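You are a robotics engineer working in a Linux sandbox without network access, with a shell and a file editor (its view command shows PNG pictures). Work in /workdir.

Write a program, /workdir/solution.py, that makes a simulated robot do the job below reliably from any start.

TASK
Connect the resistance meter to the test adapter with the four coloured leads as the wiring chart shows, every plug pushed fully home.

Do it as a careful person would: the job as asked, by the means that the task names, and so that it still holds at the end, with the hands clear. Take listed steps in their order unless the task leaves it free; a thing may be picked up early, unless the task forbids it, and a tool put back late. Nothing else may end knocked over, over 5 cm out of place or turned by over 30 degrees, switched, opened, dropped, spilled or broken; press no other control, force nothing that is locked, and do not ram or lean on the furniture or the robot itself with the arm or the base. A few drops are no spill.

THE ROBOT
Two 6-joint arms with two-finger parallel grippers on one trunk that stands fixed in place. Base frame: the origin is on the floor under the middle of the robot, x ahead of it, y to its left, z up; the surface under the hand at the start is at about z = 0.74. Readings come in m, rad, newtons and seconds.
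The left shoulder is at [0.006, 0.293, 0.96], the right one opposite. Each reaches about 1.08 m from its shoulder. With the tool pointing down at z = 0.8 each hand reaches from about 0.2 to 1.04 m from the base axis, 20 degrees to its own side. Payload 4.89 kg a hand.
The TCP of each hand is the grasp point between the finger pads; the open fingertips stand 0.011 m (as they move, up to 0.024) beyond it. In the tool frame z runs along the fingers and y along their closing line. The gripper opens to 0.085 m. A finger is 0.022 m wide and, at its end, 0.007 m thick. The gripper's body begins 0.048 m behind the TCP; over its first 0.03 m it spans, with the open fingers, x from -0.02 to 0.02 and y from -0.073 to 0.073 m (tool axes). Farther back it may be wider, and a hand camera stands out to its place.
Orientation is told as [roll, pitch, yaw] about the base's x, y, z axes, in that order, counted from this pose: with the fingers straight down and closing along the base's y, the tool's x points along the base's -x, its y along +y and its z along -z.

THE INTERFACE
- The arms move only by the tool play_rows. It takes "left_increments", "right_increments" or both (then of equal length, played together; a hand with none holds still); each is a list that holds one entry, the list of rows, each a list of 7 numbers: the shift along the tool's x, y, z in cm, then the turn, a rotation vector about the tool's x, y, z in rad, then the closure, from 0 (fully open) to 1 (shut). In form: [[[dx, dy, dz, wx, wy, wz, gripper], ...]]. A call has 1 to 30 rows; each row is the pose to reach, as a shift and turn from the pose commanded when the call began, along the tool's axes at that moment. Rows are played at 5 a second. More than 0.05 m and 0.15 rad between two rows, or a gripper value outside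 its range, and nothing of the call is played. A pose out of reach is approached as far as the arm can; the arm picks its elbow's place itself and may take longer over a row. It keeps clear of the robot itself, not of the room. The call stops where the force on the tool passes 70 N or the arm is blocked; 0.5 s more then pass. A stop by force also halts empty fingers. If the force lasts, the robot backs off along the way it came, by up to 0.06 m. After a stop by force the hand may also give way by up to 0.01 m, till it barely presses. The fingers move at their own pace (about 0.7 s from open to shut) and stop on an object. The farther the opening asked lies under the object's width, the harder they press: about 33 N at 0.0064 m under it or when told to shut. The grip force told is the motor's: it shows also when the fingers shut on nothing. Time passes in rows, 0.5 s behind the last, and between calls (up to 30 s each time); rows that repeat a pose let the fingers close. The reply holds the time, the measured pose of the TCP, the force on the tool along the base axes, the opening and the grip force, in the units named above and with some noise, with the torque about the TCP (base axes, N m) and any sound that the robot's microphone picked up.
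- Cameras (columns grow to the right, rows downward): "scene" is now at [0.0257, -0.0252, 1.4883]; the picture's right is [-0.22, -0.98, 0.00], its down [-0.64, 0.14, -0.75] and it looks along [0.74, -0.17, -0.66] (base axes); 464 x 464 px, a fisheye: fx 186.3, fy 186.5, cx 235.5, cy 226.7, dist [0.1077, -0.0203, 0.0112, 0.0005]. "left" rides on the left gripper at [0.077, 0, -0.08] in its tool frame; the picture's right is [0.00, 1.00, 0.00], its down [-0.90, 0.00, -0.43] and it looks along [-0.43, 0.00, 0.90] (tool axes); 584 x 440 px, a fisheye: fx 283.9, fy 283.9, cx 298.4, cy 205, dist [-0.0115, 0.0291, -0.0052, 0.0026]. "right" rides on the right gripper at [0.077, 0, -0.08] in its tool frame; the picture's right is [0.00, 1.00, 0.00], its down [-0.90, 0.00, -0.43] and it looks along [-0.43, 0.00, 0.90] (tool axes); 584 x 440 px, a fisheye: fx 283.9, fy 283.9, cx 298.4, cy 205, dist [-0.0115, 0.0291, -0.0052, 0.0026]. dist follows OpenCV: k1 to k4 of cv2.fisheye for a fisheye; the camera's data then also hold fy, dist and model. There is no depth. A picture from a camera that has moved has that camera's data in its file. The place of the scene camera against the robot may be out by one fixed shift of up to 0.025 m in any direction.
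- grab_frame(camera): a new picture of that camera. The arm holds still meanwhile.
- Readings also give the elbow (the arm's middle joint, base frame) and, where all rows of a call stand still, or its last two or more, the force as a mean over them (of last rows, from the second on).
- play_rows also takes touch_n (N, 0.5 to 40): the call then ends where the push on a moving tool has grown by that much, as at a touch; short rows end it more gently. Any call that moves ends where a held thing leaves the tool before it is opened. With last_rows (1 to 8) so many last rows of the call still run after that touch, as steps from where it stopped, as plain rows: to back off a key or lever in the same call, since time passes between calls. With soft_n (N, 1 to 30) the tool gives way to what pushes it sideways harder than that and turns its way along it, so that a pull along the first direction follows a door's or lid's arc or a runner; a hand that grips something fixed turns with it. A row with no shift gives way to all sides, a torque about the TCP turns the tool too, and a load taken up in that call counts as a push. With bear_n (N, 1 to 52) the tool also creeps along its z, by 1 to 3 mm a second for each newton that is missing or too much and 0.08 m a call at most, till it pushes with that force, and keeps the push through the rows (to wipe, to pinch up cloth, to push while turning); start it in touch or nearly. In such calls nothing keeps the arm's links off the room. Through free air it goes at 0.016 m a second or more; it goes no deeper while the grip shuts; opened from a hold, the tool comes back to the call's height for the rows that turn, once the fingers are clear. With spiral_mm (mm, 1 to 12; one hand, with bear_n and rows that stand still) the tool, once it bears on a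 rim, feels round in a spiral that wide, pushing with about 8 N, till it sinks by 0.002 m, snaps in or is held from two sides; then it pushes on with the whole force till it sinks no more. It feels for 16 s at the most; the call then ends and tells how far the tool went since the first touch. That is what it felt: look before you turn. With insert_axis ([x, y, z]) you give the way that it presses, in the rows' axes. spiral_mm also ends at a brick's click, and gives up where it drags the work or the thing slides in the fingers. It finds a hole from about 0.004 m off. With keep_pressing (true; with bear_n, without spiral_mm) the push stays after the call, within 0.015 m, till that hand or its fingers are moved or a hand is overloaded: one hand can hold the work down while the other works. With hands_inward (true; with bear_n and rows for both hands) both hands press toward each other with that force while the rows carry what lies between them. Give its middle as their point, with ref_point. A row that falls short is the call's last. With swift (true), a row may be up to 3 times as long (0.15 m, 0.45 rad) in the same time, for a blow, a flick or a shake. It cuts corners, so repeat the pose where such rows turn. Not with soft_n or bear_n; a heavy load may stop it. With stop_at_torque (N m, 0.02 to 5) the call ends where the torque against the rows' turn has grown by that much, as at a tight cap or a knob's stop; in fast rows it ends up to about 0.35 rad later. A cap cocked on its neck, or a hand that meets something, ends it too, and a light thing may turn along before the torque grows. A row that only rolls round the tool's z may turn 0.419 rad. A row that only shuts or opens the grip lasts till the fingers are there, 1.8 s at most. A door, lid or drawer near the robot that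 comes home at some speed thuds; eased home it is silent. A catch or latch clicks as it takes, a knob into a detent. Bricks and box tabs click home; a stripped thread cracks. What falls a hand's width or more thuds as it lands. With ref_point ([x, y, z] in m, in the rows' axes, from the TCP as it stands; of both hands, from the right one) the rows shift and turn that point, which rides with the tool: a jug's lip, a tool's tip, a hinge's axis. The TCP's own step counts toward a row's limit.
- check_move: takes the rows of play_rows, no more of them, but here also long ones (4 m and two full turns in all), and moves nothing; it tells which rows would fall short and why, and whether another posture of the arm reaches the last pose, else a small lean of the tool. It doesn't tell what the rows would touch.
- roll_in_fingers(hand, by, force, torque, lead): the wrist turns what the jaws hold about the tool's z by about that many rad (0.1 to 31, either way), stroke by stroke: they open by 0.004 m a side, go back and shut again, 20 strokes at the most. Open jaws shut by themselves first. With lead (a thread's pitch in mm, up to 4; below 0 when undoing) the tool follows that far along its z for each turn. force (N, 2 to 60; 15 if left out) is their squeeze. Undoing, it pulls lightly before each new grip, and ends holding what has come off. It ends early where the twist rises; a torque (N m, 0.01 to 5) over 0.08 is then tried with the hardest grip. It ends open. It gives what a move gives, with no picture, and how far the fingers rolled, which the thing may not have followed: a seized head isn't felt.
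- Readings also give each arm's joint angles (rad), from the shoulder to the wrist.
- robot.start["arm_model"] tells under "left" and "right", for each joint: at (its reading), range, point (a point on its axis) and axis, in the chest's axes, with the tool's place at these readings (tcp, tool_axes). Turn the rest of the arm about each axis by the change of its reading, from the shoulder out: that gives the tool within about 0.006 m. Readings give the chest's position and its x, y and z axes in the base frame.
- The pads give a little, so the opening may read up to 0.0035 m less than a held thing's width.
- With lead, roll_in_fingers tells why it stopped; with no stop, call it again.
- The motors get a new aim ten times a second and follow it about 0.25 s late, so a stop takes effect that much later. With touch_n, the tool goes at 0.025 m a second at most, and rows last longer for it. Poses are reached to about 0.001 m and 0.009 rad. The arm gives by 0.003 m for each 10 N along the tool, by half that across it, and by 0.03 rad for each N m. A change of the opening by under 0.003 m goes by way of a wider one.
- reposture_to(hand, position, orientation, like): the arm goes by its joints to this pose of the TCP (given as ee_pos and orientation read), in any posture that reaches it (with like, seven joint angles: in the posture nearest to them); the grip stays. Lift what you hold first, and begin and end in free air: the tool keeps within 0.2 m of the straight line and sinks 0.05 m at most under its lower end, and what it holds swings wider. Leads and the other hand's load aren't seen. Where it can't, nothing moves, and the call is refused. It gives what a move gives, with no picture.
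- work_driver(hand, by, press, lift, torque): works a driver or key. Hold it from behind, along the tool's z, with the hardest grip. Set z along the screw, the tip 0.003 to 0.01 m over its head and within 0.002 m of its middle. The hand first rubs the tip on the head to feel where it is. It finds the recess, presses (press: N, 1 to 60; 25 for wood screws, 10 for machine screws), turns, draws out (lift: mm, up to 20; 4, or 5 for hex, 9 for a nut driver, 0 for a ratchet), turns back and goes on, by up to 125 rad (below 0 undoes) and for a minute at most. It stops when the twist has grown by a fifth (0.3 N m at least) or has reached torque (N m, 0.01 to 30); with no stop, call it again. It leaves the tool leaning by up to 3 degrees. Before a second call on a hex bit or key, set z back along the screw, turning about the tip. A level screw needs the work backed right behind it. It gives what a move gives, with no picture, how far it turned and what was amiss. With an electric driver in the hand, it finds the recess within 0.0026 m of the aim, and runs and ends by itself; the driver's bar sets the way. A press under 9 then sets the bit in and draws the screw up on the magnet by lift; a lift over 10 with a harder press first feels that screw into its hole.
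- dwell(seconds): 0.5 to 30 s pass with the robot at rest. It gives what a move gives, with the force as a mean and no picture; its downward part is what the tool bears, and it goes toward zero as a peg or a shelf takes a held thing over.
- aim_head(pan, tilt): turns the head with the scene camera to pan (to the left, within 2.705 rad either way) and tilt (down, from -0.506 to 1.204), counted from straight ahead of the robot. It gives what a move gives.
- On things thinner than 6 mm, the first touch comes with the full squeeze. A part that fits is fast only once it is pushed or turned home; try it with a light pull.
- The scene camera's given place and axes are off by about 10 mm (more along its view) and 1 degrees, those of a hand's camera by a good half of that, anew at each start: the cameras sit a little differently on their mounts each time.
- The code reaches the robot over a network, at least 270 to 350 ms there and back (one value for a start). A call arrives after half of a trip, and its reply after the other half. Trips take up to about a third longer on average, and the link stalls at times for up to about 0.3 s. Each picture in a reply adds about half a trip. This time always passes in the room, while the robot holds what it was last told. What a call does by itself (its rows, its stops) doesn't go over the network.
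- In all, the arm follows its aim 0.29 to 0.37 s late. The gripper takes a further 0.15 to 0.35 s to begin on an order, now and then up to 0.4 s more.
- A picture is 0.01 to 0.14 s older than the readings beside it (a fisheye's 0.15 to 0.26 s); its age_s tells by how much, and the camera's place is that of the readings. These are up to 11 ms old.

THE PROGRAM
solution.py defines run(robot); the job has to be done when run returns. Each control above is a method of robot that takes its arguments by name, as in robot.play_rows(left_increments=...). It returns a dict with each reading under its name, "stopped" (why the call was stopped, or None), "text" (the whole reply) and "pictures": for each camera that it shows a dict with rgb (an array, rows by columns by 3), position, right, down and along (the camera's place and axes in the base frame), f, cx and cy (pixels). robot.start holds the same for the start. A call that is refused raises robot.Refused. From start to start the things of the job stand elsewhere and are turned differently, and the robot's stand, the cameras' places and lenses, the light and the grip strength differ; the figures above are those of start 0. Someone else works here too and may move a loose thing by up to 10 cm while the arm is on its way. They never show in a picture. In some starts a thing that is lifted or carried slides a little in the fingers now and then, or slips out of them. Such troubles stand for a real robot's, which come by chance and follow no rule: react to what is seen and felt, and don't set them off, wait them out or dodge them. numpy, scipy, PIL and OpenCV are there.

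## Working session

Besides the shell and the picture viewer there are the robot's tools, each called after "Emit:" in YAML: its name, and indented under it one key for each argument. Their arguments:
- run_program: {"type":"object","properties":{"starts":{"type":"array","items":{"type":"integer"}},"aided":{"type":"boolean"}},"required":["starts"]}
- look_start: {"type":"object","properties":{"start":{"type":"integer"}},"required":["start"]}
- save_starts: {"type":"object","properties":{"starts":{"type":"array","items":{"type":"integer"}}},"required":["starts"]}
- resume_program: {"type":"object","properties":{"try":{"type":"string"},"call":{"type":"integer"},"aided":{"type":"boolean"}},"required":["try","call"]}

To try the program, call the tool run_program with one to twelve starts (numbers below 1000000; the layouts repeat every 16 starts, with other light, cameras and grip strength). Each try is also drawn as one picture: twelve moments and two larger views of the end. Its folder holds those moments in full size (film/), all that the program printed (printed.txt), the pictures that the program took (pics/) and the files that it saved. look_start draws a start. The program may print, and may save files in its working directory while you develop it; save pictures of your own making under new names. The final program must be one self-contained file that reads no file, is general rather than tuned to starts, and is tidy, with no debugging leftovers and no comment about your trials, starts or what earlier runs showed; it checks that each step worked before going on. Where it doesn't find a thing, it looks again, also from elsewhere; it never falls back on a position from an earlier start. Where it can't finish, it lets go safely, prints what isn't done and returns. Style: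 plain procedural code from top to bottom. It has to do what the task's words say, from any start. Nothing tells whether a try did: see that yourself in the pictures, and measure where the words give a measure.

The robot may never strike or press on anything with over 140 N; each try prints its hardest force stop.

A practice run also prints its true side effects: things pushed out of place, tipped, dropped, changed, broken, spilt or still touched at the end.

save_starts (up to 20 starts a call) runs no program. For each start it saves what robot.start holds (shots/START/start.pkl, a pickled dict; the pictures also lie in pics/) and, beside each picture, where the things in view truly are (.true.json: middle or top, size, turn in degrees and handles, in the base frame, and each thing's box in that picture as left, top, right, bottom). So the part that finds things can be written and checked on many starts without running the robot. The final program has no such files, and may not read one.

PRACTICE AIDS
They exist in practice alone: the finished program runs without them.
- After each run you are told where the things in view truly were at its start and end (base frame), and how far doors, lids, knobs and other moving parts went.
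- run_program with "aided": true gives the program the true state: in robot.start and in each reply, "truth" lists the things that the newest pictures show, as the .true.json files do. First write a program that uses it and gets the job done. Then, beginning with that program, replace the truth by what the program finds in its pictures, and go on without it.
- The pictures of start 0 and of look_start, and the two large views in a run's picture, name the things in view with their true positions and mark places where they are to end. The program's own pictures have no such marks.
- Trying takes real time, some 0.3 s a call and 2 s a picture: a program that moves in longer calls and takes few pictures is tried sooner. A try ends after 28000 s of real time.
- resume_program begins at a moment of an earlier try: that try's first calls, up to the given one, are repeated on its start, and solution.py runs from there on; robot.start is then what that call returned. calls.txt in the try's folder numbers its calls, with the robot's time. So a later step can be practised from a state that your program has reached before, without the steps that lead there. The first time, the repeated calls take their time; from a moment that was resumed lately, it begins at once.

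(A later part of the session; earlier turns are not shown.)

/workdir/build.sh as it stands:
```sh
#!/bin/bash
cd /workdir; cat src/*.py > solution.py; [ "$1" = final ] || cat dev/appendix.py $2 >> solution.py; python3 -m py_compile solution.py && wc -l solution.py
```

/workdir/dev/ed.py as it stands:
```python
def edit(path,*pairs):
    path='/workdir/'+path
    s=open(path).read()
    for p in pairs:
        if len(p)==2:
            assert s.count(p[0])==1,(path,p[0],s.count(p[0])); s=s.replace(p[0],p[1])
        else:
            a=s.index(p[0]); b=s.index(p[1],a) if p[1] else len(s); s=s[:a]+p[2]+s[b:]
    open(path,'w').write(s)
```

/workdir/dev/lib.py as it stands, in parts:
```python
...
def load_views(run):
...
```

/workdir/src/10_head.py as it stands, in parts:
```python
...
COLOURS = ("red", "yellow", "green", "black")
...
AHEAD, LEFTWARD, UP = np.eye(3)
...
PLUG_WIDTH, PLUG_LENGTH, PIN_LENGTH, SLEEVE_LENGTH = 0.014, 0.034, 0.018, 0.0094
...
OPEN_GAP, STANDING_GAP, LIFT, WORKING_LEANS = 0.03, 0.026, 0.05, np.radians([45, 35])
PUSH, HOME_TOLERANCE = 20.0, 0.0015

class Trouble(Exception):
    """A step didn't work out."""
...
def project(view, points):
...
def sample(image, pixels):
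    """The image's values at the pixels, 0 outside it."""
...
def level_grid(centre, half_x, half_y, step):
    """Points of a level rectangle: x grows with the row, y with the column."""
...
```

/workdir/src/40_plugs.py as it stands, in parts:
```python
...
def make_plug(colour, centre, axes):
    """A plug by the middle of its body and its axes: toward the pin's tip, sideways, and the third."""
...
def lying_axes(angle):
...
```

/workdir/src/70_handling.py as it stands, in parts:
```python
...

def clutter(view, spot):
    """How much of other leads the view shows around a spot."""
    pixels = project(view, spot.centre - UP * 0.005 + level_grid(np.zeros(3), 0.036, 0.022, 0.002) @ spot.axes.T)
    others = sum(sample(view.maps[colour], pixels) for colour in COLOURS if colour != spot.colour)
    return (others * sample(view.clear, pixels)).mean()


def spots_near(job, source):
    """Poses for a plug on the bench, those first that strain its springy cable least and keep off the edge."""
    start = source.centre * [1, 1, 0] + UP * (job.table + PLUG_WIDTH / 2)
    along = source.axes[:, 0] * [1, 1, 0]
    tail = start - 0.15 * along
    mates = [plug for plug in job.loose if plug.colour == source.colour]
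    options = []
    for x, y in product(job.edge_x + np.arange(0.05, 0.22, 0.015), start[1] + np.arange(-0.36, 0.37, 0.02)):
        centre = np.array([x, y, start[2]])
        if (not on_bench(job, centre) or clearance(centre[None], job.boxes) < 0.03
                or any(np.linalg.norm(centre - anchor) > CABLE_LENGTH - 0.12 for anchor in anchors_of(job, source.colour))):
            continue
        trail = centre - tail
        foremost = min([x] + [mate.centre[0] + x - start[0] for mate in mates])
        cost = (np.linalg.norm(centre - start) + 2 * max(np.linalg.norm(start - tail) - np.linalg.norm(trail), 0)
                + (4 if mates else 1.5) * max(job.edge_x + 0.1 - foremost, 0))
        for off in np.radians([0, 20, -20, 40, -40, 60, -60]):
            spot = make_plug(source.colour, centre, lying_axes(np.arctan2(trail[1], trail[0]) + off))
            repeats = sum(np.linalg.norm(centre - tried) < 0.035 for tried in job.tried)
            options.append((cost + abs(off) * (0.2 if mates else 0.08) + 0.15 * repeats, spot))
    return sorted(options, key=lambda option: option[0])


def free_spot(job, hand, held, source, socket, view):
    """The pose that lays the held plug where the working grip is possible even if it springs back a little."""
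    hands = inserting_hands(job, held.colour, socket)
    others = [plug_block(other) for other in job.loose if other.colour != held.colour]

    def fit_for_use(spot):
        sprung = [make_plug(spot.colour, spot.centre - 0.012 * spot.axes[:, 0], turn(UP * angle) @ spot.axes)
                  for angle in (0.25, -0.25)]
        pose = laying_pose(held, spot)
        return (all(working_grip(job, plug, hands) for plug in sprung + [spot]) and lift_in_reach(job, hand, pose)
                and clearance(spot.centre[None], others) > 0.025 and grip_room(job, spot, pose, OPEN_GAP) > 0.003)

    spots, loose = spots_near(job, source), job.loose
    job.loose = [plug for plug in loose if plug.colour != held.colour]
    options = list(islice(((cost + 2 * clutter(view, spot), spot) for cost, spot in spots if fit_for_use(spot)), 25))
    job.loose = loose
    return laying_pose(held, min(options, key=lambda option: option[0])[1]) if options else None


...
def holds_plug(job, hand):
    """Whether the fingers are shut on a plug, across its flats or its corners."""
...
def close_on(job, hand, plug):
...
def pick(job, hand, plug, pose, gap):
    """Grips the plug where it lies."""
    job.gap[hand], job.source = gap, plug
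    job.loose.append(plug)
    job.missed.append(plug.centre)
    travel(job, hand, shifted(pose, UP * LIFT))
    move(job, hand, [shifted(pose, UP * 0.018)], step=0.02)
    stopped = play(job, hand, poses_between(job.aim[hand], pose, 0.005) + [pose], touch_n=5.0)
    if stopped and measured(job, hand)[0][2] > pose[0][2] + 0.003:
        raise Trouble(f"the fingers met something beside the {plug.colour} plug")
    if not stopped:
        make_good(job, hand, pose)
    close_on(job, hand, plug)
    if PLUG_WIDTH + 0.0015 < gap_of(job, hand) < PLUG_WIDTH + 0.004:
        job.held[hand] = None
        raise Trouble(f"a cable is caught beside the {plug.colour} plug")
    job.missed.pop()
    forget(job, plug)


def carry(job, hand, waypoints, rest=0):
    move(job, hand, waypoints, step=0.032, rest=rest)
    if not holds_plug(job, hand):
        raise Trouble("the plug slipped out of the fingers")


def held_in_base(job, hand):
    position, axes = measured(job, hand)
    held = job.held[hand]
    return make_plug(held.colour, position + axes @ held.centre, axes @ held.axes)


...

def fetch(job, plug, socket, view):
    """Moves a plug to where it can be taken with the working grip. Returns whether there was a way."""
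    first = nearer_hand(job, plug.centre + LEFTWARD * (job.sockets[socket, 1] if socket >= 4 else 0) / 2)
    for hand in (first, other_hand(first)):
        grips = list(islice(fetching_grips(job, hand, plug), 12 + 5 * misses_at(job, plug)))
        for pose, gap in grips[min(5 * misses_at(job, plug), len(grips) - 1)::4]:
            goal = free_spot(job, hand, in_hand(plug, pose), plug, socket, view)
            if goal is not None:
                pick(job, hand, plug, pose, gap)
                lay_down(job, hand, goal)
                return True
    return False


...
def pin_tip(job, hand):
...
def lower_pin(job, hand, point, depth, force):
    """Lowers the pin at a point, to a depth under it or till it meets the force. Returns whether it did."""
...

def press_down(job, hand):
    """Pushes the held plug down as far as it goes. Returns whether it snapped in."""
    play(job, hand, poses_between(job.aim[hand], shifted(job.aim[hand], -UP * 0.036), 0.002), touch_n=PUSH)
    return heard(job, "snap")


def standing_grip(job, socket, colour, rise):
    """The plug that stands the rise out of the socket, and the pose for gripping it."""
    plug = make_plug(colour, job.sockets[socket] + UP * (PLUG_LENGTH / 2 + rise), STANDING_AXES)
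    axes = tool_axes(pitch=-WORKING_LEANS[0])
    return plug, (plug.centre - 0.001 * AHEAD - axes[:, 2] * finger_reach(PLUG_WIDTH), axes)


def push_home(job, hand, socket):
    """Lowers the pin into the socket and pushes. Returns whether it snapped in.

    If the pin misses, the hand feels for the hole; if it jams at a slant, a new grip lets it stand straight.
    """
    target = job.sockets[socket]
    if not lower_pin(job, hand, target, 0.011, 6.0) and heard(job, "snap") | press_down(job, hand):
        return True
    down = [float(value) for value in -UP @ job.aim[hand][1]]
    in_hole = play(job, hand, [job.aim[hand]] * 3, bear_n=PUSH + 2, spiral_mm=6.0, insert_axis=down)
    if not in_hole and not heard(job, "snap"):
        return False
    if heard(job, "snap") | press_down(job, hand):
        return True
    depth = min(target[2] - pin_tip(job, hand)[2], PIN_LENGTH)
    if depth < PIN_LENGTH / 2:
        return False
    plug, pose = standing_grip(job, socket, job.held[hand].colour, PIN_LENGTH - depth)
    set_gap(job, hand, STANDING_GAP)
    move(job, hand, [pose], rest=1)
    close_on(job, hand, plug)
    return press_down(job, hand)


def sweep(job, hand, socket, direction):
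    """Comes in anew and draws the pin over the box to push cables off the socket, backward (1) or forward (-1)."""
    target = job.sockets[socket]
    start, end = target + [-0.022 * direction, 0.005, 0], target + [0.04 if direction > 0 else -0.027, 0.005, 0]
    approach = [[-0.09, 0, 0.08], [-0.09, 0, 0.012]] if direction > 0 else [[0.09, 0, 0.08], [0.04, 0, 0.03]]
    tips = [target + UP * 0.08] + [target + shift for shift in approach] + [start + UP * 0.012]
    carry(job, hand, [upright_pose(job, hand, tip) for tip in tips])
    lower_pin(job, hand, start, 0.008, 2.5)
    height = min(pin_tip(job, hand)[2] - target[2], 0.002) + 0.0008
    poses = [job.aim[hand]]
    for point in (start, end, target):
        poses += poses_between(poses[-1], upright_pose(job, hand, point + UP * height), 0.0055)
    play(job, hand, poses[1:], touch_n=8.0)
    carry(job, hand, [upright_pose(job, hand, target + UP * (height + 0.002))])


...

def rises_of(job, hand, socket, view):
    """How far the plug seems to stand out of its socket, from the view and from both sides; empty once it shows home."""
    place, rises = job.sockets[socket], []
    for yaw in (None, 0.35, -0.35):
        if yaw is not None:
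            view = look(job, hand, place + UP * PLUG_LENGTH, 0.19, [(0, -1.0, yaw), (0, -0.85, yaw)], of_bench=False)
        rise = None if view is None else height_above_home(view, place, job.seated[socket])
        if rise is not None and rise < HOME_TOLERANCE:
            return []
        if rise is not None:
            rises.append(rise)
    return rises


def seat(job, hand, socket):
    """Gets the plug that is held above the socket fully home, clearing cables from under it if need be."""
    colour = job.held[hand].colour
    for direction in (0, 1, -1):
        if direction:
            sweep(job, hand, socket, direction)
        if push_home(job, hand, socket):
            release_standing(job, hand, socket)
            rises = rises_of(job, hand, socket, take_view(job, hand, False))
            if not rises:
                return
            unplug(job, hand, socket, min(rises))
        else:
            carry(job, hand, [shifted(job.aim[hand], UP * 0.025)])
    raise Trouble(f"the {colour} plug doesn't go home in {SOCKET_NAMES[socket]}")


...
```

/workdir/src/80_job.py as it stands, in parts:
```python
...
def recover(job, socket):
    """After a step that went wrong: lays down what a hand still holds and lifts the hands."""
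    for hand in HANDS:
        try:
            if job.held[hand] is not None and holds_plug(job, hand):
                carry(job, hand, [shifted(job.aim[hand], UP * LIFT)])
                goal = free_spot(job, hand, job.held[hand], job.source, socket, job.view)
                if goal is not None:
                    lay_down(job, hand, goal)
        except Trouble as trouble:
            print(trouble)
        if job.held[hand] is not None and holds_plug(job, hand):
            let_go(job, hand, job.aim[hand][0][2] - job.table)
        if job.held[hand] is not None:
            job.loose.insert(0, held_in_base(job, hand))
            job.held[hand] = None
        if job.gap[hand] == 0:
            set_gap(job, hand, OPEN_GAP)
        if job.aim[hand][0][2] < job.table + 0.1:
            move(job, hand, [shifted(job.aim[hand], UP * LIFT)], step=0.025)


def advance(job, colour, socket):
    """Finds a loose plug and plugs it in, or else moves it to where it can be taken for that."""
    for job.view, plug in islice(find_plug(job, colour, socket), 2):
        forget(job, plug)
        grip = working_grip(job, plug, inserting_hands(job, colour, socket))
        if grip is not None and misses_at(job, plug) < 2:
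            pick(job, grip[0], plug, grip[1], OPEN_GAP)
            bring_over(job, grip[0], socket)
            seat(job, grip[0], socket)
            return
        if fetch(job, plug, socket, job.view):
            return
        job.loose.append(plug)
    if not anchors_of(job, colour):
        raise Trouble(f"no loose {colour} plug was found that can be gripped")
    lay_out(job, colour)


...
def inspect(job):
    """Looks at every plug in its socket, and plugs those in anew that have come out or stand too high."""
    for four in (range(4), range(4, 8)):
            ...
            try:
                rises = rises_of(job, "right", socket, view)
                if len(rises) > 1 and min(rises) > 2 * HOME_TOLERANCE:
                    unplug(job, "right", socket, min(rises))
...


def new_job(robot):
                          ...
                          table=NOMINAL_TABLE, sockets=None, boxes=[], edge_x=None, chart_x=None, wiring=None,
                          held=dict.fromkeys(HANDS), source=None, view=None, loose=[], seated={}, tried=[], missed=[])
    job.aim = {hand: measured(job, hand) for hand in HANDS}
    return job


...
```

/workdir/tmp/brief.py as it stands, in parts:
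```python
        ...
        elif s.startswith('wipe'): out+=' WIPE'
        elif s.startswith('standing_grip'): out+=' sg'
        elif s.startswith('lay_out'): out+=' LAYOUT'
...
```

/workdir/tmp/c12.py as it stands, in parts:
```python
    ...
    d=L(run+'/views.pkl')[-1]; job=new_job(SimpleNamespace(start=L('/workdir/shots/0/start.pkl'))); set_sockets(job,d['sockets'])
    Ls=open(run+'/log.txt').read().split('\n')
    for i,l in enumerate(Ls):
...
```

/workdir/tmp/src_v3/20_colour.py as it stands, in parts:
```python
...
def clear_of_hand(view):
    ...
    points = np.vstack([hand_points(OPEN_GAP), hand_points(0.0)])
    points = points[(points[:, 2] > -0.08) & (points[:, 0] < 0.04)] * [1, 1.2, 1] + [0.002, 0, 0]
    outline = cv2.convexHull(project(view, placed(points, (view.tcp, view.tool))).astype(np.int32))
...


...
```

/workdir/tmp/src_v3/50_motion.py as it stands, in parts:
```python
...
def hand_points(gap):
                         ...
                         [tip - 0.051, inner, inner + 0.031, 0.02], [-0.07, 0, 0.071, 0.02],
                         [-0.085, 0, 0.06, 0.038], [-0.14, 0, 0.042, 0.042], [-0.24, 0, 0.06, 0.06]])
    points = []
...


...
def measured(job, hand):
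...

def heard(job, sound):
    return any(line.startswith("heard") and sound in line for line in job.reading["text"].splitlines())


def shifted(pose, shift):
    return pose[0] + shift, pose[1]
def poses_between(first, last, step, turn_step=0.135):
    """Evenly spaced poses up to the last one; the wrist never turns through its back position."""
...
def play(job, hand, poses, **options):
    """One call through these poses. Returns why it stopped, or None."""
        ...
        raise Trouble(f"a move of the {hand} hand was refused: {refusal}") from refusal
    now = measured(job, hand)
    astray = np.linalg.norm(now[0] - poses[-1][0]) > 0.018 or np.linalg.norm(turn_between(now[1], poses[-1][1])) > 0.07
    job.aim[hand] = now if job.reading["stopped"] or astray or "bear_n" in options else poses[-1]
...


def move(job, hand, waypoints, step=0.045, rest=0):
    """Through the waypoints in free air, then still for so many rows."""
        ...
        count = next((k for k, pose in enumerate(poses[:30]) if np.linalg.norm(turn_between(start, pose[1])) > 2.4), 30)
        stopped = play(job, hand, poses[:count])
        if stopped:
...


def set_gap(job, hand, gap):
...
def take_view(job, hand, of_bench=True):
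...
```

View /workdir/tmp/a.png

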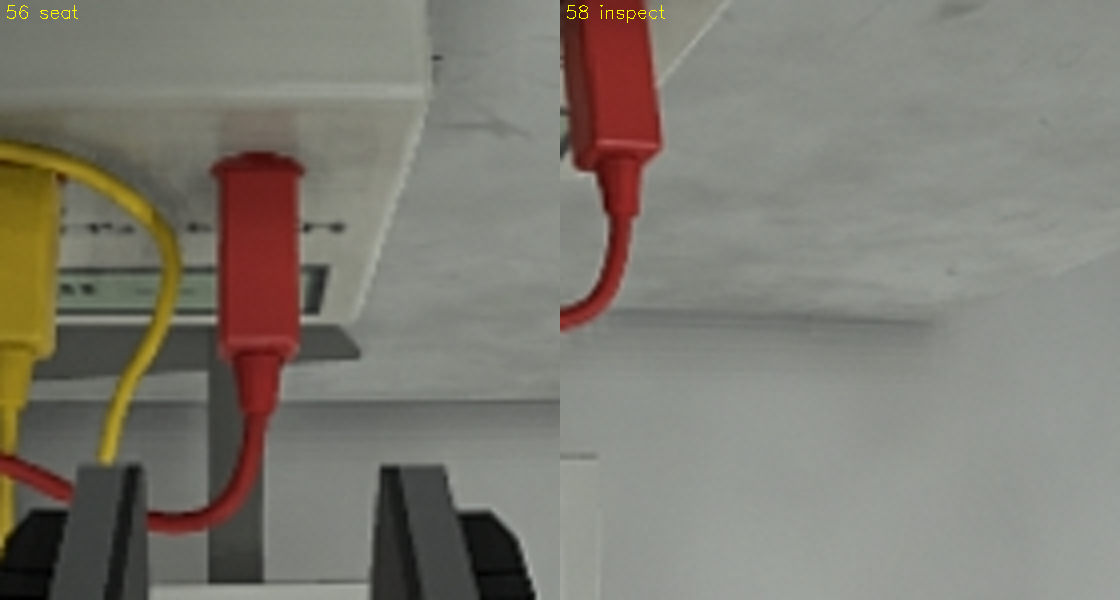

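```bash
cd /workdir; cp -r src tmp/src_v4; python3 - <<'E'
exec(open('dev/ed.py').read())
edit('src/50_motion.py',
('[-0.085, 0, 0.06, 0.038], [-0.14, 0, 0.042, 0.042], [-0.24, 0, 0.06, 0.06]','[-0.078, 0, 0.055, 0.048], [-0.14, 0, 0.048, 0.048], [-0.24, 0, 0.06, 0.06]'),
('''def heard(job, sound):
    return any(line.startswith("heard") and sound in line for line in job.reading["text"].splitlines())


''',''),
('''    now = measured(job, hand)
    astray''','''    job.snapped |= any(line.startswith("heard") and "snap" in line for line in job.reading["text"].splitlines())
    now = measured(job, hand)
    astray'''),
('def move(job, hand, waypoints, step=0.045, rest=0):','def move(job, hand, waypoints, step=0.045, rest=0, **options):'),
('stopped = play(job, hand, poses[:count])','stopped = play(job, hand, poses[:count], **options)'))
edit('src/20_colour.py',('points[:, 2] > -0.08','points[:, 2] > -0.072'))
edit('src/70_handling.py',
('def push_home','def sweep','''def push_home(job, hand, socket):
    """Lowers the pin into the socket, feeling for the hole if it misses. Returns whether it snapped in.

    The last push comes from a new grip: a plug that is held at a slant jams short of home.
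    """
    target = job.sockets[socket]
    job.snapped = False
    if not lower_pin(job, hand, target, 0.011, 6.0):
        press_down(job, hand)
    if not job.snapped:
        down = [float(value) for value in -UP @ job.aim[hand][1]]
        sank = play(job, hand, [job.aim[hand]] * 3, bear_n=PUSH + 2, spiral_mm=6.0, insert_axis=down)
        if not job.snapped and not (sank and pin_tip(job, hand)[2] < target[2] - 0.008):
            return False
    depth = PIN_LENGTH if job.snapped else min(target[2] - pin_tip(job, hand)[2], PIN_LENGTH)
    plug, pose = standing_grip(job, socket, job.held[hand].colour, PIN_LENGTH - depth)
    set_gap(job, hand, STANDING_GAP)
    move(job, hand, [pose], rest=1)
    close_on(job, hand, plug)
    press_down(job, hand)
    return job.snapped


'''),
('def press_down','def standing_grip','''def press_down(job, hand):
    play(job, hand, poses_between(job.aim[hand], shifted(job.aim[hand], -UP * 0.036), 0.002), touch_n=PUSH)


'''),
('def carry','def held_in_base','''def carry(job, hand, waypoints, rest=0):
    """Moves with a plug in the fingers: slowly and ready to stop if they may have caught another lead as well."""
    move(job, hand, waypoints, step=0.032, rest=rest, **({"touch_n": 12.0} if job.tangled else {}))
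    if not holds_plug(job, hand):
        raise Trouble("the plug slipped out of the fingers")


'''),
('''    job.gap[hand], job.source = gap, plug
''','''    job.gap[hand], job.source = gap, plug
    job.tangled = any(clutter(job.view, plug, colour) > 0.01 for colour in set(job.seated.values()) - {plug.colour})
'''),
('def clutter','def spots_near','''def clutter(view, spot, colour):
    """How much of a lead the view shows around a spot."""
    pixels = project(view, spot.centre - UP * 0.005 + level_grid(np.zeros(3), 0.036, 0.022, 0.002) @ spot.axes.T)
    return (sample(view.maps[colour], pixels) * sample(view.clear, pixels)).mean()


'''),
('''    options = list(islice(((cost + 2 * clutter(view, spot), spot) for cost, spot in spots if fit_for_use(spot)), 25))
''','''    options = list(islice(((cost + 2 * sum(clutter(job.view, spot, colour) for colour in COLOURS if colour != held.colour), spot)
                           for cost, spot in spots if fit_for_use(spot)), 25))
'''),
('def free_spot(job, hand, held, source, socket, view):','def free_spot(job, hand, held, source, socket):'),
('def fetch(job, plug, socket, view):','def fetch(job, plug, socket):'),
('plug, socket, view)\n            if goal','plug, socket)\n            if goal'),
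('def rises_of(job, hand, socket, view):','def rises_of(job, hand, socket, view, tolerance):'),
('rise < HOME_TOLERANCE:','rise < tolerance:'),
('take_view(job, hand, False))','take_view(job, hand, False), HOME_TOLERANCE)'),
('''    job.held[hand] = None
    set_gap(job, hand, STANDING_GAP)
    aim''','''    job.held[hand], job.tangled = None, False
    set_gap(job, hand, STANDING_GAP)
    aim'''))
edit('src/80_job.py',
('job.source, socket, job.view)','job.source, socket)'),
('fetch(job, plug, socket, job.view)','fetch(job, plug, socket)'),
('''                rises = rises_of(job, "right", socket, view)
                if len(rises) > 1 and min(rises) > 2 * HOME_TOLERANCE:''','''                rises = rises_of(job, "right", socket, view, 2.5 * HOME_TOLERANCE)
                if len(rises) > 1:'''),
('tried=[], missed=[])','tried=[], missed=[],\n                          snapped=False, tangled=False)'))
edit('src/10_head.py',('20.0, 0.0015','20.0, 0.0012'))
E
./build.sh; cat tmp/c5.py; grep -n "heard" src/*.py
```

```text
1579 solution.py
exec(open('/workdir/dev/lib.py').read())
np.set_printoptions(precision=0,suppress=True,linewidth=200)
def layout(k):
    things={}
    for f in glob.glob(f'/workdir/shots/{k}/pics/*.true.json'):
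        for t in json.load(open(f))['things']: things[(t['name'],tuple(t['centre']))]=t
    job=new_job(SimpleNamespace(start=L(f'/workdir/shots/{k}/start.pkl')))
    ys=np.array([-0.0985,-0.1425,-0.1865,-0.2305,-0.329,-0.373,-0.417,-0.461])+{0:0.05,1:0.1}.get(k,0.0)
    set_sockets(job,np.column_stack([np.full(8,0.807),ys,[0.7956]*4+[0.7856]*4])); job.chart_x=1.12
    job.wiring={'red':(0,6),'yellow':(1,4),'green':(2,7),'black':(3,5)}
    job.loose=true_plugs(SimpleNamespace(d={'truth':list(things.values())}))
    return job
def clutter(view,spot): return 0
def pick(job,hand,plug,pose,gap): job.held[hand]=in_hand(plug,pose); job.info=f'{hand} yaw {np.degrees(yaw_of(pose[1])):.0f}'
def lay_down(job,hand,goal):
    h=job.held[hand]; job.laid=make_plug(h.colour,goal[0]+goal[1]@h.centre,goal[1]@h.axes)
G=pick.__globals__
g=fetch.__globals__; g.update(clutter=clutter,pick=pick,lay_down=lay_down)
ang=lambda p:round(np.degrees(np.arctan2(p.axes[1,0],p.axes[0,0]))%360)
for k in map(int,sys.argv[1:]):
    job=layout(k); print('layout',k,len(job.loose),[inserting_hands(job,'red',s) for s in (0,3,4)])
    for colour in ('black','yellow','green','red'):
        places=[p.centre for p in job.loose if p.colour==colour]
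        if len(places)<2: continue
        socket=min(job.wiring[colour],key=lambda i:np.linalg.norm(job.sockets[i]-np.mean(places,axis=0)))
        side = np.sign(job.sockets[socket, 1] - job.sockets[list(job.wiring[colour]), 1].mean())
        plug=max((p for p in job.loose if p.colour==colour),key=lambda p:side*p.centre[1])
        forget(job,plug); t0=time.process_time()
        grip=working_grip(job,plug,inserting_hands(job,colour,socket))
        if grip: print('  ',colour,socket,plug.centre[:2]*1000,ang(plug),'direct',grip[0])
        else:
            ok=fetch(job,plug,socket,None)
            print('  ',colour,socket,plug.centre[:2]*1000,ang(plug),'fetch',ok,*((job.info,job.laid.centre[:2]*1000,ang(job.laid)) if ok else ()),'cpu %.1f'%(time.process_time()-t0))
        job.loose=[p for p in job.loose if p.colour!=colour]
src/50_motion.py:151:    job.snapped |= any(line.startswith("heard") and "snap" in line for line in job.reading["text"].splitlines())
```

```bash
cd /workdir; sed -i 's/def clutter(view,spot): return 0/def clutter(view,spot,colour): return 0/; s/fetch(job,plug,socket,None)/fetch(job,plug,socket)/' tmp/c5.py; python3 tmp/c5.py $(seq 0 7) > tmp/o1.txt & python3 tmp/c5.py $(seq 8 15) > tmp/o2.txt; wait; cat tmp/o1.txt tmp/o2.txt | grep -c direct; cat tmp/o1.txt tmp/o2.txt | grep -c "fetch True";  cat tmp/o1.txt tmp/o2.txt | grep -B3 "fetch False"
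cat > tmp/c13.py <<'E'
exec(open('/workdir/dev/lib.py').read())
import re
for run in sorted(glob.glob('runs/010*')):
    V=load_views(run); out=[]
    for l in open(run+'/log.txt'):
        m=re.match(r'\[ *[\d.]+ v(\d+) c\d+\] pick \((\w+), <(\w+) \[(.*?)\] a\[(.*?)\]',l)
        if not m: continue
        n=int(m.group(1))
        while V[n].d['who'][0]!='find_plug': n-=1
        c=np.array(m.group(4).split(),float)/1000; a=np.array(m.group(5).split(),float)
        p=make_plug(m.group(3),c,lying_axes(np.arctan2(a[1],a[0])))
        out.append(f"{n}:{max([clutter(V[n],p,k) for k in set(V[n].d['seated'].values())-{p.colour}],default=0):.3f}".replace(':0.000',''))
    print(run,*out)
E
python3 tmp/c13.py
```

```text
36
28
runs/010_start21 17 19 22 24 27 29 32:0.005 34:0.018 38:0.017 41:0.063 44:0.014 47:0.007
runs/010_start23 21 27 29 37 39 41 45:0.016 47:0.016 50:0.001 52:0.050 55:0.016 57:0.009 60:0.024 62:0.012 66:0.033 69:0.036 71:0.018
runs/010_start24 17 21 23 26 29:0.016 32:0.015 35:0.062 38:0.012 41:0.022 43:0.041
runs/010_start26 18 20 23 29 31 34 37:0.003 40:0.013 43:0.051 46:0.060 48:0.055 50:0.058 53:0.013
runs/010_start28 17 27 31:0.040 34:0.015 37:0.035 39:0.026 42:0.010 44:0.010 47:0.063 49:0.063 52:0.068 54:0.083
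runs/010_start31 16 18 21 23 30:0.001 33 36:0.011 39:0.031 42:0.029 44:0.034 47:0.029 49:0.040
```

```bash
cd /workdir; cat > tmp/c13.py <<'E'
exec(open('/workdir/dev/lib.py').read())
import re
def cl(view,spot,colour):
    pixels = project(view, spot.centre - UP * 0.005 + level_grid(np.zeros(3), 0.036, 0.022, 0.002) @ spot.axes.T)
    own=cv2.dilate(view.maps[spot.colour],np.ones((7,7),np.uint8))
    return ((sample(view.maps[colour], pixels)>0.6)*(sample(own,pixels)<0.3) * sample(view.clear, pixels)).mean()
for run in sorted(glob.glob('runs/010*')):
    V=load_views(run); out=[]
    for l in open(run+'/log.txt'):
        m=re.match(r'\[ *[\d.]+ v(\d+) c\d+\] pick \((\w+), <(\w+) \[(.*?)\] a\[(.*?)\]',l)
        if not m: continue
        n=int(m.group(1))
        while V[n].d['who'][0]!='find_plug': n-=1
        c=np.array(m.group(4).split(),float)/1000; a=np.array(m.group(5).split(),float)
        p=make_plug(m.group(3),c,lying_axes(np.arctan2(a[1],a[0])))
        out.append(f"{n}"+''.join(f"{k[0]}{clutter(V[n],p,k)*1000:.0f}/{cl(V[n],p,k)*1000:.0f}" for k in set(V[n].d['seated'].values())-{p.colour} if clutter(V[n],p,k)>0.004))
    print(run,*out)
E
python3 tmp/c13.py
```

```text
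runs/010_start21 17 19 22 24 27 29 32b5/0 34b18/0 38b17/0 41b63/1 44b14/0 47b7/0
runs/010_start23 21 27 29 37 39 41 45b16/0 47b16/0 50 52b50/0 55b16/0 57b9/0 60b24/2 62b12/1 66b33/0 69b36/0 71b18/0
runs/010_start24 17 21 23 26 29b16/0 32b15/0 35b62/0 38b12/0 41b22/0 43b41/0
runs/010_start26 18 20 23 29 31 34 37 40b13/0 43b51/0 46b60/0 48b55/4 50b58/0 53b13/0
runs/010_start28 17 27 31b40/0 34b15/0 37b35/0 39b26/0 42b10/1 44b10/0 47b63/0 49b63/0 52b68/1 54b83/8
runs/010_start31 16 18 21 23 30 33 36b11/0 39b31/0 42b29/0 44b34/0 47b29/0 49b40/0
```

```bash
cd /workdir; python3 - <<'E'
exec(open('dev/ed.py').read())
edit('src/70_handling.py',
('def clutter','def spots_near','''def clutter(view, spot, colours, margin):
    """The area that leads of these colours seem to cover within a margin around a spot."""
    step = 0.002
    grid = level_grid(np.zeros(3), PLUG_LENGTH / 2 + margin, PLUG_WIDTH / 2 + margin, step)
    pixels = project(view, spot.centre - UP * 0.005 + grid @ spot.axes.T)
    shown = sample(view.clear, pixels) > 0.5
    return sum(((sample(view.maps[colour], pixels) > 0.6) & shown).sum() for colour in set(colours) - {spot.colour}) * step ** 2


'''),
('any(clutter(job.view, plug, colour) > 0.01 for colour in set(job.seated.values()) - {plug.colour})','clutter(job.view, plug, job.seated.values(), 0.05) > 0.007 ** 2'),
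('''(cost + 2 * sum(clutter(job.view, spot, colour) for colour in COLOURS if colour != held.colour), spot)
                           for cost''','''(cost + 700 * clutter(job.view, spot, COLOURS, 0.017), spot)
                           for cost'''))
E
./build.sh; sed -i 's/def clutter(view,spot,colour): return 0/def clutter(*a): return 0/' tmp/c5.py; sed -i 's/out.append(f"{n}".*/out.append(f"{n}:{clutter(V[n],p,V[n].d["seated"].values(),0.05)*1e6:.0f}".replace(":0",""))/' tmp/c13.py; sed -i "s/d\[\"seated\"\]/d['seated']/" tmp/c13.py; python3 tmp/c13.py
```

```text
1582 solution.py
runs/010_start21 17 19 22 24 27 29 32 34:24 38:36 41:168 44:24 47
runs/010_start23 21 27 29 37 39 41 45 47:12 50 52:112 55:76 57 60:32 62:28 66:72 69:76 71:20
runs/010_start24 17 21 23 26 29:16 32:32 35:172 38:16 41:200 43:92
runs/010_start26 18 20 23 29 31 34 37 40:12 43:140 46:328 48:168 50:128 53:16
runs/010_start28 17 27 31:176 34:24 37:204 39:44 42:28 44:16 47:620 49:176 52:816 54:236
runs/010_start31 16 18 21 23 30 33 36:20 39:68 42:184 44:144 47:48 49:108
```

```bash
cd /workdir; sed -i 's/0.05) > 0.007 \*\* 2/0.05) > 0.012 ** 2/' src/70_handling.py; sed -i "s/        elif s.startswith('standing_grip'): out+=' sg'/        elif s.startswith('play') and \"'touch_n': 12\" in s and not out.endswith('~'): out+='~'/" tmp/brief.py; ./build.sh
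```

```text
1582 solution.py
```

Emit:
run_program:
  starts: [17,19,20,22,27,29,30,39]

```text
start 17: the program ran to its end; ended at 526 s after 220 calls; force stops 0; side effects: none; picture: runs/011_start17/film.png
truly, at the start (base frame, m): red lead middle [0.809, -0.549, 0.743]; red plug middle [0.693, -0.453, 0.747], turned -113.0 degrees; red plug middle [0.663, -0.505, 0.747], turned -119.0 degrees; yellow lead middle [0.82, 0.243, 0.743]; yellow plug middle [0.669, 0.244, 0.747], turned -79.0 degrees; yellow plug middle [0.68, 0.187, 0.747], turned -79.0 degrees; green lead middle [0.873, -0.535, 0.744]; green plug middle [0.727, -0.573, 0.747], turned -68.0 degrees; green plug middle [0.75, -0.625, 0.747], turned -66.0 degrees; black lead middle [0.81, 0.068, 0.742]; black plug middle [0.681, 0.039, 0.747], turned -90.0 degrees; black plug middle [0.682, -0.019, 0.747], turned -90.0 degrees
truly, at the end (base frame, m): red lead middle [0.802, -0.197, 0.848]; red plug middle [0.805, 0.001, 0.809], turned 90.0 degrees; red plug middle [0.805, -0.317, 0.799], turned -90.0 degrees; yellow lead middle [0.878, -0.133, 0.818]; yellow plug middle [0.805, -0.043, 0.809], turned -90.0 degrees; yellow plug middle [0.805, -0.229, 0.799], turned -1.0 degrees; green lead middle [0.817, -0.25, 0.833]; green plug middle [0.805, -0.087, 0.809], turned 180.0 degrees; green plug middle [0.805, -0.361, 0.799], turned -91.0 degrees; black lead middle [0.864, -0.186, 0.801]; black plug middle [0.805, -0.131, 0.809], turned -91.0 degrees; black plug middle [0.805, -0.273, 0.799], turned 0.0 degrees
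black plug is in FORCE LO
black plug is in B
yellow plug is in SENSE HI
yellow plug is in A
green plug is in D
green plug is in SENSE LO
red plug is in C
red plug is in FORCE HI
all eight plugs are home

start 19: the program ran to its end; ended at 634 s after 259 calls; force stops 0; side effects: none; picture: runs/011_start19/film.png
truly, at the start (base frame, m): red lead middle [0.831, -0.583, 0.743]; red plug middle [0.724, -0.476, 0.747], turned -124.0 degrees; red plug middle [0.692, -0.525, 0.747], turned -124.0 degrees; yellow lead middle [0.841, 0.143, 0.743]; yellow plug middle [0.698, 0.192, 0.747], turned -98.0 degrees; yellow plug middle [0.69, 0.135, 0.747], turned -98.0 degrees; green lead middle [0.832, -0.791, 0.743]; green plug middle [0.711, -0.699, 0.747], turned -116.0 degrees; green plug middle [0.686, -0.751, 0.747], turned -116.0 degrees; black lead middle [0.967, 0.057, 0.743]; black plug middle [0.82, 0.022, 0.747], turned -66.0 degrees; black plug middle [0.844, -0.031, 0.747], turned -66.0 degrees
truly, at the end (base frame, m): red lead middle [0.838, -0.255, 0.84]; red plug middle [0.805, -0.099, 0.809], turned -179.0 degrees; red plug middle [0.805, -0.417, 0.799], turned -90.0 degrees; yellow lead middle [0.791, -0.214, 0.806]; yellow plug middle [0.805, -0.143, 0.809], turned -89.0 degrees; yellow plug middle [0.805, -0.329, 0.799], turned 0.0 degrees; green lead middle [0.845, -0.314, 0.815]; green plug middle [0.805, -0.187, 0.809], turned -90.0 degrees; green plug middle [0.805, -0.461, 0.799], turned -90.0 degrees; black lead middle [0.766, -0.301, 0.8]; black plug middle [0.805, -0.231, 0.809], turned -89.0 degrees; black plug middle [0.805, -0.373, 0.799], turned -89.0 degrees
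black plug is in FORCE LO
black plug is in B
yellow plug is in SENSE HI
yellow plug is in A
green plug is in D
green plug is in SENSE LO
red plug is in C
red plug is in FORCE HI
all eight plugs are home

start 20: the program ran to its end; ended at 708 s after 293 calls; force stops 0; side effects: none; picture: runs/011_start20/film.png
truly, at the start (base frame, m): red lead middle [0.986, -0.6, 0.743]; red plug middle [0.839, -0.565, 0.747], turned -92.0 degrees; red plug middle [0.837, -0.623, 0.747], turned -92.0 degrees; yellow lead middle [0.937, 0.105, 0.743]; yellow plug middle [0.793, 0.15, 0.747], turned -96.0 degrees; yellow plug middle [0.786, 0.092, 0.747], turned -96.0 degrees; green lead middle [0.802, -0.626, 0.742]; green plug middle [0.683, -0.555, 0.747], turned -61.0 degrees; green plug middle [0.711, -0.605, 0.747], turned -61.0 degrees; black lead middle [0.893, -0.015, 0.742]; black plug middle [0.76, 0.043, 0.747], turned -112.0 degrees; black plug middle [0.738, -0.011, 0.747], turned -112.0 degrees
truly, at the end (base frame, m): red lead middle [0.785, -0.26, 0.816]; red plug middle [0.805, -0.099, 0.809], turned -90.0 degrees; red plug middle [0.805, -0.417, 0.799], turned -90.0 degrees; yellow lead middle [0.78, -0.223, 0.803]; yellow plug middle [0.805, -0.143, 0.809], turned -90.0 degrees; yellow plug middle [0.805, -0.329, 0.799], turned -91.0 degrees; green lead middle [0.827, -0.345, 0.849]; green plug middle [0.805, -0.187, 0.809], turned -90.0 degrees; green plug middle [0.805, -0.461, 0.799], turned -89.0 degrees; black lead middle [0.879, -0.301, 0.808]; black plug middle [0.805, -0.231, 0.809], turned -90.0 degrees; black plug middle [0.805, -0.373, 0.799], turned 0.0 degrees
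black plug is in FORCE LO
black plug is in B
yellow plug is in SENSE HI
yellow plug is in A
green plug is in D
green plug is in SENSE LO
red plug is in C
red plug is in FORCE HI
all eight plugs are home

start 22: the program ran to its end; ended at 875 s after 360 calls; force stops 0; side effects: none; picture: runs/011_start22/film.png
truly, at the start (base frame, m): red lead middle [0.852, -0.646, 0.743]; red plug middle [0.741, -0.542, 0.747], turned -123.0 degrees; red plug middle [0.712, -0.592, 0.747], turned -123.0 degrees; yellow lead middle [0.977, 0.126, 0.743]; yellow plug middle [0.857, 0.218, 0.747], turned -116.0 degrees; yellow plug middle [0.831, 0.166, 0.747], turned -116.0 degrees; green lead middle [0.916, -0.757, 0.743]; green plug middle [0.812, -0.645, 0.747], turned -124.0 degrees; green plug middle [0.779, -0.694, 0.747], turned -126.0 degrees; black lead middle [0.975, -0.049, 0.743]; black plug middle [0.866, 0.056, 0.747], turned -123.0 degrees; black plug middle [0.834, 0.008, 0.747], turned -123.0 degrees
truly, at the end (base frame, m): red lead middle [0.842, -0.256, 0.858]; red plug middle [0.805, -0.099, 0.809], turned -180.0 degrees; red plug middle [0.805, -0.417, 0.799], turned -91.0 degrees; yellow lead middle [0.781, -0.22, 0.804]; yellow plug middle [0.805, -0.143, 0.809], turned -90.0 degrees; yellow plug middle [0.805, -0.329, 0.799], turned -90.0 degrees; green lead middle [0.878, -0.338, 0.822]; green plug middle [0.805, -0.187, 0.809], turned -90.0 degrees; green plug middle [0.805, -0.461, 0.799], turned -91.0 degrees; black lead middle [0.852, -0.317, 0.822]; black plug middle [0.805, -0.231, 0.809], turned -91.0 degrees; black plug middle [0.805, -0.373, 0.799], turned -91.0 degrees
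black plug is in FORCE LO
the black plug doesn't go home in B
black plug is in B
yellow plug is in SENSE HI
yellow plug is in A
green plug is in D
green plug is in SENSE LO
red plug is in C
red plug is in FORCE HI
all eight plugs are home

start 27: the program ran to its end; ended at 960 s after 382 calls; force stops 0; side effects: none; picture: runs/011_start27/film.png
truly, at the start (base frame, m): red lead middle [0.864, -0.645, 0.744]; red plug middle [0.766, -0.538, 0.747], turned -129.0 degrees; red plug middle [0.717, -0.581, 0.747], turned -121.0 degrees; yellow lead middle [0.996, 0.24, 0.743]; yellow plug middle [0.847, 0.212, 0.747], turned -68.0 degrees; yellow plug middle [0.869, 0.158, 0.747], turned -68.0 degrees; green lead middle [0.806, -0.664, 0.744]; green plug middle [0.651, -0.669, 0.747], turned -72.0 degrees; green plug middle [0.672, -0.724, 0.747], turned -83.0 degrees; black lead middle [0.851, 0.034, 0.743]; black plug middle [0.706, -0.01, 0.747], turned -62.0 degrees; black plug middle [0.733, -0.062, 0.747], turned -62.0 degrees
truly, at the end (base frame, m): red lead middle [0.805, -0.289, 0.854]; red plug middle [0.805, -0.417, 0.799], turned -90.0 degrees; red plug middle [0.805, -0.099, 0.809], turned -90.0 degrees; yellow lead middle [0.771, -0.23, 0.8]; yellow plug middle [0.805, -0.143, 0.809], turned -90.0 degrees; yellow plug middle [0.805, -0.329, 0.799], turned -90.0 degrees; green lead middle [0.797, -0.317, 0.839]; green plug middle [0.805, -0.187, 0.809], turned 179.0 degrees; green plug middle [0.805, -0.46, 0.799], turned -91.0 degrees; black lead middle [0.883, -0.311, 0.81]; black plug middle [0.805, -0.231, 0.809], turned -91.0 degrees; black plug middle [0.805, -0.373, 0.799], turned 0.0 degrees
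black plug is in FORCE LO
black plug is in B
yellow plug is in SENSE HI
yellow plug is in A
green plug is in D
green plug is in SENSE LO
red plug is in C
red plug is in FORCE HI
all eight plugs are home

start 29: the program ran to its end; ended at 830 s after 349 calls; force stops 0; side effects: none; picture: runs/011_start29/film.png
truly, at the start (base frame, m): red lead middle [0.874, -0.559, 0.743]; red plug middle [0.728, -0.517, 0.747], turned -95.0 degrees; red plug middle [0.723, -0.575, 0.747], turned -95.0 degrees; yellow lead middle [0.977, 0.223, 0.743]; yellow plug middle [0.833, 0.178, 0.747], turned -62.0 degrees; yellow plug middle [0.86, 0.127, 0.747], turned -62.0 degrees; green lead middle [0.816, -0.717, 0.743]; green plug middle [0.67, -0.676, 0.747], turned -95.0 degrees; green plug middle [0.665, -0.734, 0.747], turned -95.0 degrees; black lead middle [0.869, -0.027, 0.743]; black plug middle [0.773, -0.029, 0.747], turned -128.0 degrees; black plug middle [0.737, -0.074, 0.747], turned -128.0 degrees
truly, at the end (base frame, m): red lead middle [0.843, -0.255, 0.846]; red plug middle [0.805, -0.099, 0.809], turned 180.0 degrees; red plug middle [0.805, -0.417, 0.799], turned -90.0 degrees; yellow lead middle [0.781, -0.22, 0.804]; yellow plug middle [0.805, -0.143, 0.809], turned -89.0 degrees; yellow plug middle [0.805, -0.329, 0.799], turned -89.0 degrees; green lead middle [0.856, -0.321, 0.827]; green plug middle [0.805, -0.187, 0.809], turned 180.0 degrees; green plug middle [0.805, -0.461, 0.799], turned -90.0 degrees; black lead middle [0.851, -0.286, 0.797]; black plug middle [0.805, -0.231, 0.809], turned -89.0 degrees; black plug middle [0.805, -0.373, 0.799], turned -90.0 degrees
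black plug is in FORCE LO
black plug is in B
yellow plug is in SENSE HI
yellow plug is in A
green plug is in D
green plug is in SENSE LO
red plug is in C
red plug is in FORCE HI
all eight plugs are home

start 30: the program ran to its end; ended at 879 s after 395 calls; force stops 0; side effects: none; picture: runs/011_start30/film.png
truly, at the start (base frame, m): red lead middle [0.87, -0.597, 0.742]; red plug middle [0.745, -0.532, 0.747], turned -121.0 degrees; red plug middle [0.715, -0.582, 0.747], turned -121.0 degrees; yellow lead middle [0.905, 0.157, 0.743]; yellow plug middle [0.755, 0.182, 0.747], turned -88.0 degrees; yellow plug middle [0.757, 0.124, 0.747], turned -88.0 degrees; green lead middle [0.938, -0.689, 0.743]; green plug middle [0.792, -0.649, 0.747], turned -94.0 degrees; green plug middle [0.788, -0.707, 0.747], turned -94.0 degrees; black lead middle [0.798, -0.028, 0.742]; black plug middle [0.675, -0.094, 0.747], turned -67.0 degrees; black plug middle [0.698, -0.147, 0.747], turned -67.0 degrees
truly, at the end (base frame, m): red lead middle [0.809, -0.3, 0.842]; red plug middle [0.805, -0.099, 0.809], turned -90.0 degrees; red plug middle [0.805, -0.417, 0.799], turned -90.0 degrees; yellow lead middle [0.878, -0.236, 0.819]; yellow plug middle [0.805, -0.143, 0.809], turned -90.0 degrees; yellow plug middle [0.805, -0.329, 0.799], turned 1.0 degrees; green lead middle [0.828, -0.311, 0.832]; green plug middle [0.805, -0.187, 0.809], turned -90.0 degrees; green plug middle [0.805, -0.461, 0.799], turned -90.0 degrees; black lead middle [0.775, -0.24, 0.808]; black plug middle [0.805, -0.231, 0.809], turned -90.0 degrees; black plug middle [0.805, -0.373, 0.799], turned -90.0 degrees
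yellow plug is in SENSE HI
yellow plug is in A
black plug is in FORCE LO
black plug is in B
green plug is in D
green plug is in SENSE LO
red plug is in C
red plug is in FORCE HI
all eight plugs are home

start 39: the program ran to its end; ended at 756 s after 316 calls; force stops 0; side effects: none; picture: runs/011_start39/film.png
truly, at the start (base frame, m): red lead middle [0.802, -0.519, 0.742]; red plug middle [0.683, -0.423, 0.747], turned -86.0 degrees; red plug middle [0.687, -0.481, 0.747], turned -86.0 degrees; yellow lead middle [0.968, 0.225, 0.743]; yellow plug middle [0.82, 0.191, 0.747], turned -66.0 degrees; yellow plug middle [0.844, 0.138, 0.747], turned -66.0 degrees; green lead middle [0.925, -0.733, 0.743]; green plug middle [0.787, -0.671, 0.747], turned -103.0 degrees; green plug middle [0.774, -0.727, 0.747], turned -103.0 degrees; black lead middle [0.818, -0.032, 0.742]; black plug middle [0.699, -0.008, 0.747], turned -124.0 degrees; black plug middle [0.666, -0.056, 0.747], turned -124.0 degrees
truly, at the end (base frame, m): red lead middle [0.797, -0.303, 0.839]; red plug middle [0.805, -0.099, 0.809], turned -90.0 degrees; red plug middle [0.805, -0.417, 0.799], turned -89.0 degrees; yellow lead middle [0.775, -0.222, 0.803]; yellow plug middle [0.805, -0.143, 0.809], turned -90.0 degrees; yellow plug middle [0.805, -0.329, 0.799], turned -89.0 degrees; green lead middle [0.801, -0.32, 0.819]; green plug middle [0.805, -0.187, 0.809], turned -90.0 degrees; green plug middle [0.805, -0.461, 0.799], turned -90.0 degrees; black lead middle [0.861, -0.274, 0.806]; black plug middle [0.805, -0.231, 0.809], turned -90.0 degrees; black plug middle [0.805, -0.373, 0.799], turned -89.0 degrees
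black plug is in FORCE LO
black plug is in B
yellow plug is in SENSE HI
yellow plug is in A
green plug is in D
green plug is in SENSE LO
red plug is in C
red plug is in FORCE HI
all eight plugs are home
```

```bash
cd /workdir; python3 tmp/brief.py runs/011*; cp -r src tmp/src_v5
```

```text
## runs/011_start17
lead_order ({('red', 'green'): np.int64(1), ('green', 'red'): np.int64(3)}) -> (black, yellow, green, red)
78s c37 advance black 3 | L ok
123s c56 advance black 5 | R sp ok
177s c77 advance yellow 1 | L sp ok
225s c97 advance yellow 4 | R sp NOSNAP sweep1 ok
308s c129 advance green 7 | R~ sp ok
366s c148 advance green 2 | R ok
410s c167 advance red 6 | R sp ok
450s c185 advance red 0 | R ok
492s c204 inspect | inf(v44) inf(v45) inf(v46)
## runs/011_start19
lead_order ({}) -> (black, yellow, green, red)
77s c37 advance black 3 | L fetch c50 L sp ok
151s c69 advance black 5 | R fetch c83 R ok
243s c105 advance yellow 1 | L sp ok
292s c126 advance yellow 4 | R sp ok
344s c146 advance green 7 | R sp ok
387s c164 advance green 2 | R~ sp ok
470s c183 advance red 6 | R sp ok
513s c202 advance red 0 | R fetch c214 R fetch c226 R ok
603s c245 inspect | 5.8(v52)
## runs/011_start20
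lead_order ({}) -> (black, yellow, green, red)
76s c35 advance black 3 | L fetch c48 R sp NOSNAP sweep1 sp ok
191s c76 advance black 5 | R fetch c88 R ok
258s c107 advance yellow 1 | L fetch c120 L ok
326s c139 advance yellow 4 | R fetch c153 R ok 2.0(v35) 1.8(v36)
422s c178 advance green 7 | R~ sp ok
481s c196 advance green 2 | R sp ok
528s c215 advance red 6 | R fetch c227 R ok
588s c245 advance red 0 | R~ fetch c257 R sp ok
675s c277 inspect | 3.8(v57) 3.3(v58) 1.3(v59) 2.7(v59) 1.4(v59) 1.4(v59)
## runs/011_start22
lead_order ({('green', 'red'): np.int64(1)}) -> (black, yellow, green, red)
78s c37 advance black 3 | L fetch c50 L ok 1.7(v21)
154s c71 advance black 5 | R fetch c85 R sp NOSNAP sweep1 sp NOSNAP sweep-1 sp NOSNAP c131 R sp ok 2.8(v29) 2.7(v30) inf(v31) POP unplug5 sweep1 ok
439s c173 advance yellow 1 | L fetch c187 L ok
510s c207 advance yellow 4 | R fetch c220 R ok 2.2(v42)
607s c244 advance green 7 | R fetch c256 R ok
670s c274 advance green 2 | R sp ok
732s c296 advance red 6 | R sp ok
774s c315 advance red 0 | R~ fetch c327 R sp ok
845s c346 inspect | 1.3(v61) inf(v61) 1.7(v62) 3.0(v64)
## runs/011_start27
lead_order ({('red', 'green'): np.int64(2), ('green', 'red'): np.int64(2)}) -> (black, yellow, green, red)
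76s c37 advance black 3 | L ok
122s c56 advance black 5 | R fetch c70 R sp ok 1.3(v25)
204s c92 advance yellow 1 | L fetch c105 L sp ok
275s c124 advance yellow 4 | R fetch c138 R sp ok 2.7(v36)
376s c161 advance green 7 | R~ sp ok
436s c179 advance green 2 | R~ ok
517s c199 advance red 6 | R~ fetch c212 R~ fetch c225 R~ fetch c238 R~ ok 2.4(v52) 5.7(v53) POP unplug6 sweep1 sp ok 2.2(v55) 5.3(v56)
710s c282 advance red 0 | R~ fetch c295 R fetch c307 R fetch c320 R fetch c333 R fetch c345 R~ ok
921s c364 inspect | inf(v72) 2.0(v75) inf(v75) inf(v76) 3.2(v77) 1.4(v77)
## runs/011_start29
lead_order ({}) -> (black, yellow, green, red)
78s c37 advance black 3 | R fetch c49 R sp ok
155s c70 advance black 5 | R fetch c82 nopose(v26) nopose(v29) nopose(v32) nopose(v42) nopose(v43) nopose(v44) nopose(v45) POP unplug3) -> None ok LAYOUT
379s c149 advance black 5 | R ok
432s c170 advance yellow 1 | L fetch c184 L sp ok
502s c203 advance yellow 4 | R fetch c216 R ok 2.5(v59)
596s c239 advance green 7 | R ok
635s c257 advance green 2 | R ok
678s c276 advance red 6 | R ok
717s c294 advance red 0 | R fetch c306 R fetch c318 R ok
801s c337 inspect | 2.3(v80)
## runs/011_start30
lead_order ({('yellow', 'black'): np.int64(1)}) -> (yellow, black, green, red)
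81s c37 advance yellow 1 | L fetch c50 L ok
150s c68 advance yellow 4 | R fetch c82 R sp ok
232s c101 advance black 3 | R ok
272s c119 advance black 5 | R fetch c131 R fetch c143 R fetch c156 R fetch c174 R fetch c186 R fetch c198 R fetch c210 R fetch c222 R fetch c234 R fetch
537s c246 advance black 5 | R sp ok
577s c264 advance green 7 | R fetch c276 R sp ok
645s c294 advance green 2 | R fetch c306 R sp ok
729s c326 advance red 6 | R sp ok
770s c344 advance red 0 | R fetch c356 R sp ok
838s c375 inspect | inf(v77) inf(v78) inf(v79) 1.3(v79) 4.9(v79) 6.9(v80) 2.5(v81)
## runs/011_start39
lead_order ({}) -> (black, yellow, green, red)
82s c37 advance black 3 | R ok
124s c55 advance black 5 | R sp ok inf(v22) 1.3(v24) POP unplug5 sweep1 ok
225s c95 advance yellow 1 | L fetch c109 L ok
298s c128 advance yellow 4 | R fetch c141 R sp NOSNAP sweep1 sp ok 1.7(v35)
436s c177 advance green 7 | R fetch c189 R ok
505s c208 advance green 2 | R fetch c220 R ok
585s c240 advance red 6 | R fetch c252 R ok
655s c271 advance red 0 | R fetch c283 R ok
723s c302 inspect | 2.2(v60) 3.8(v60) 1.3(v61)
```

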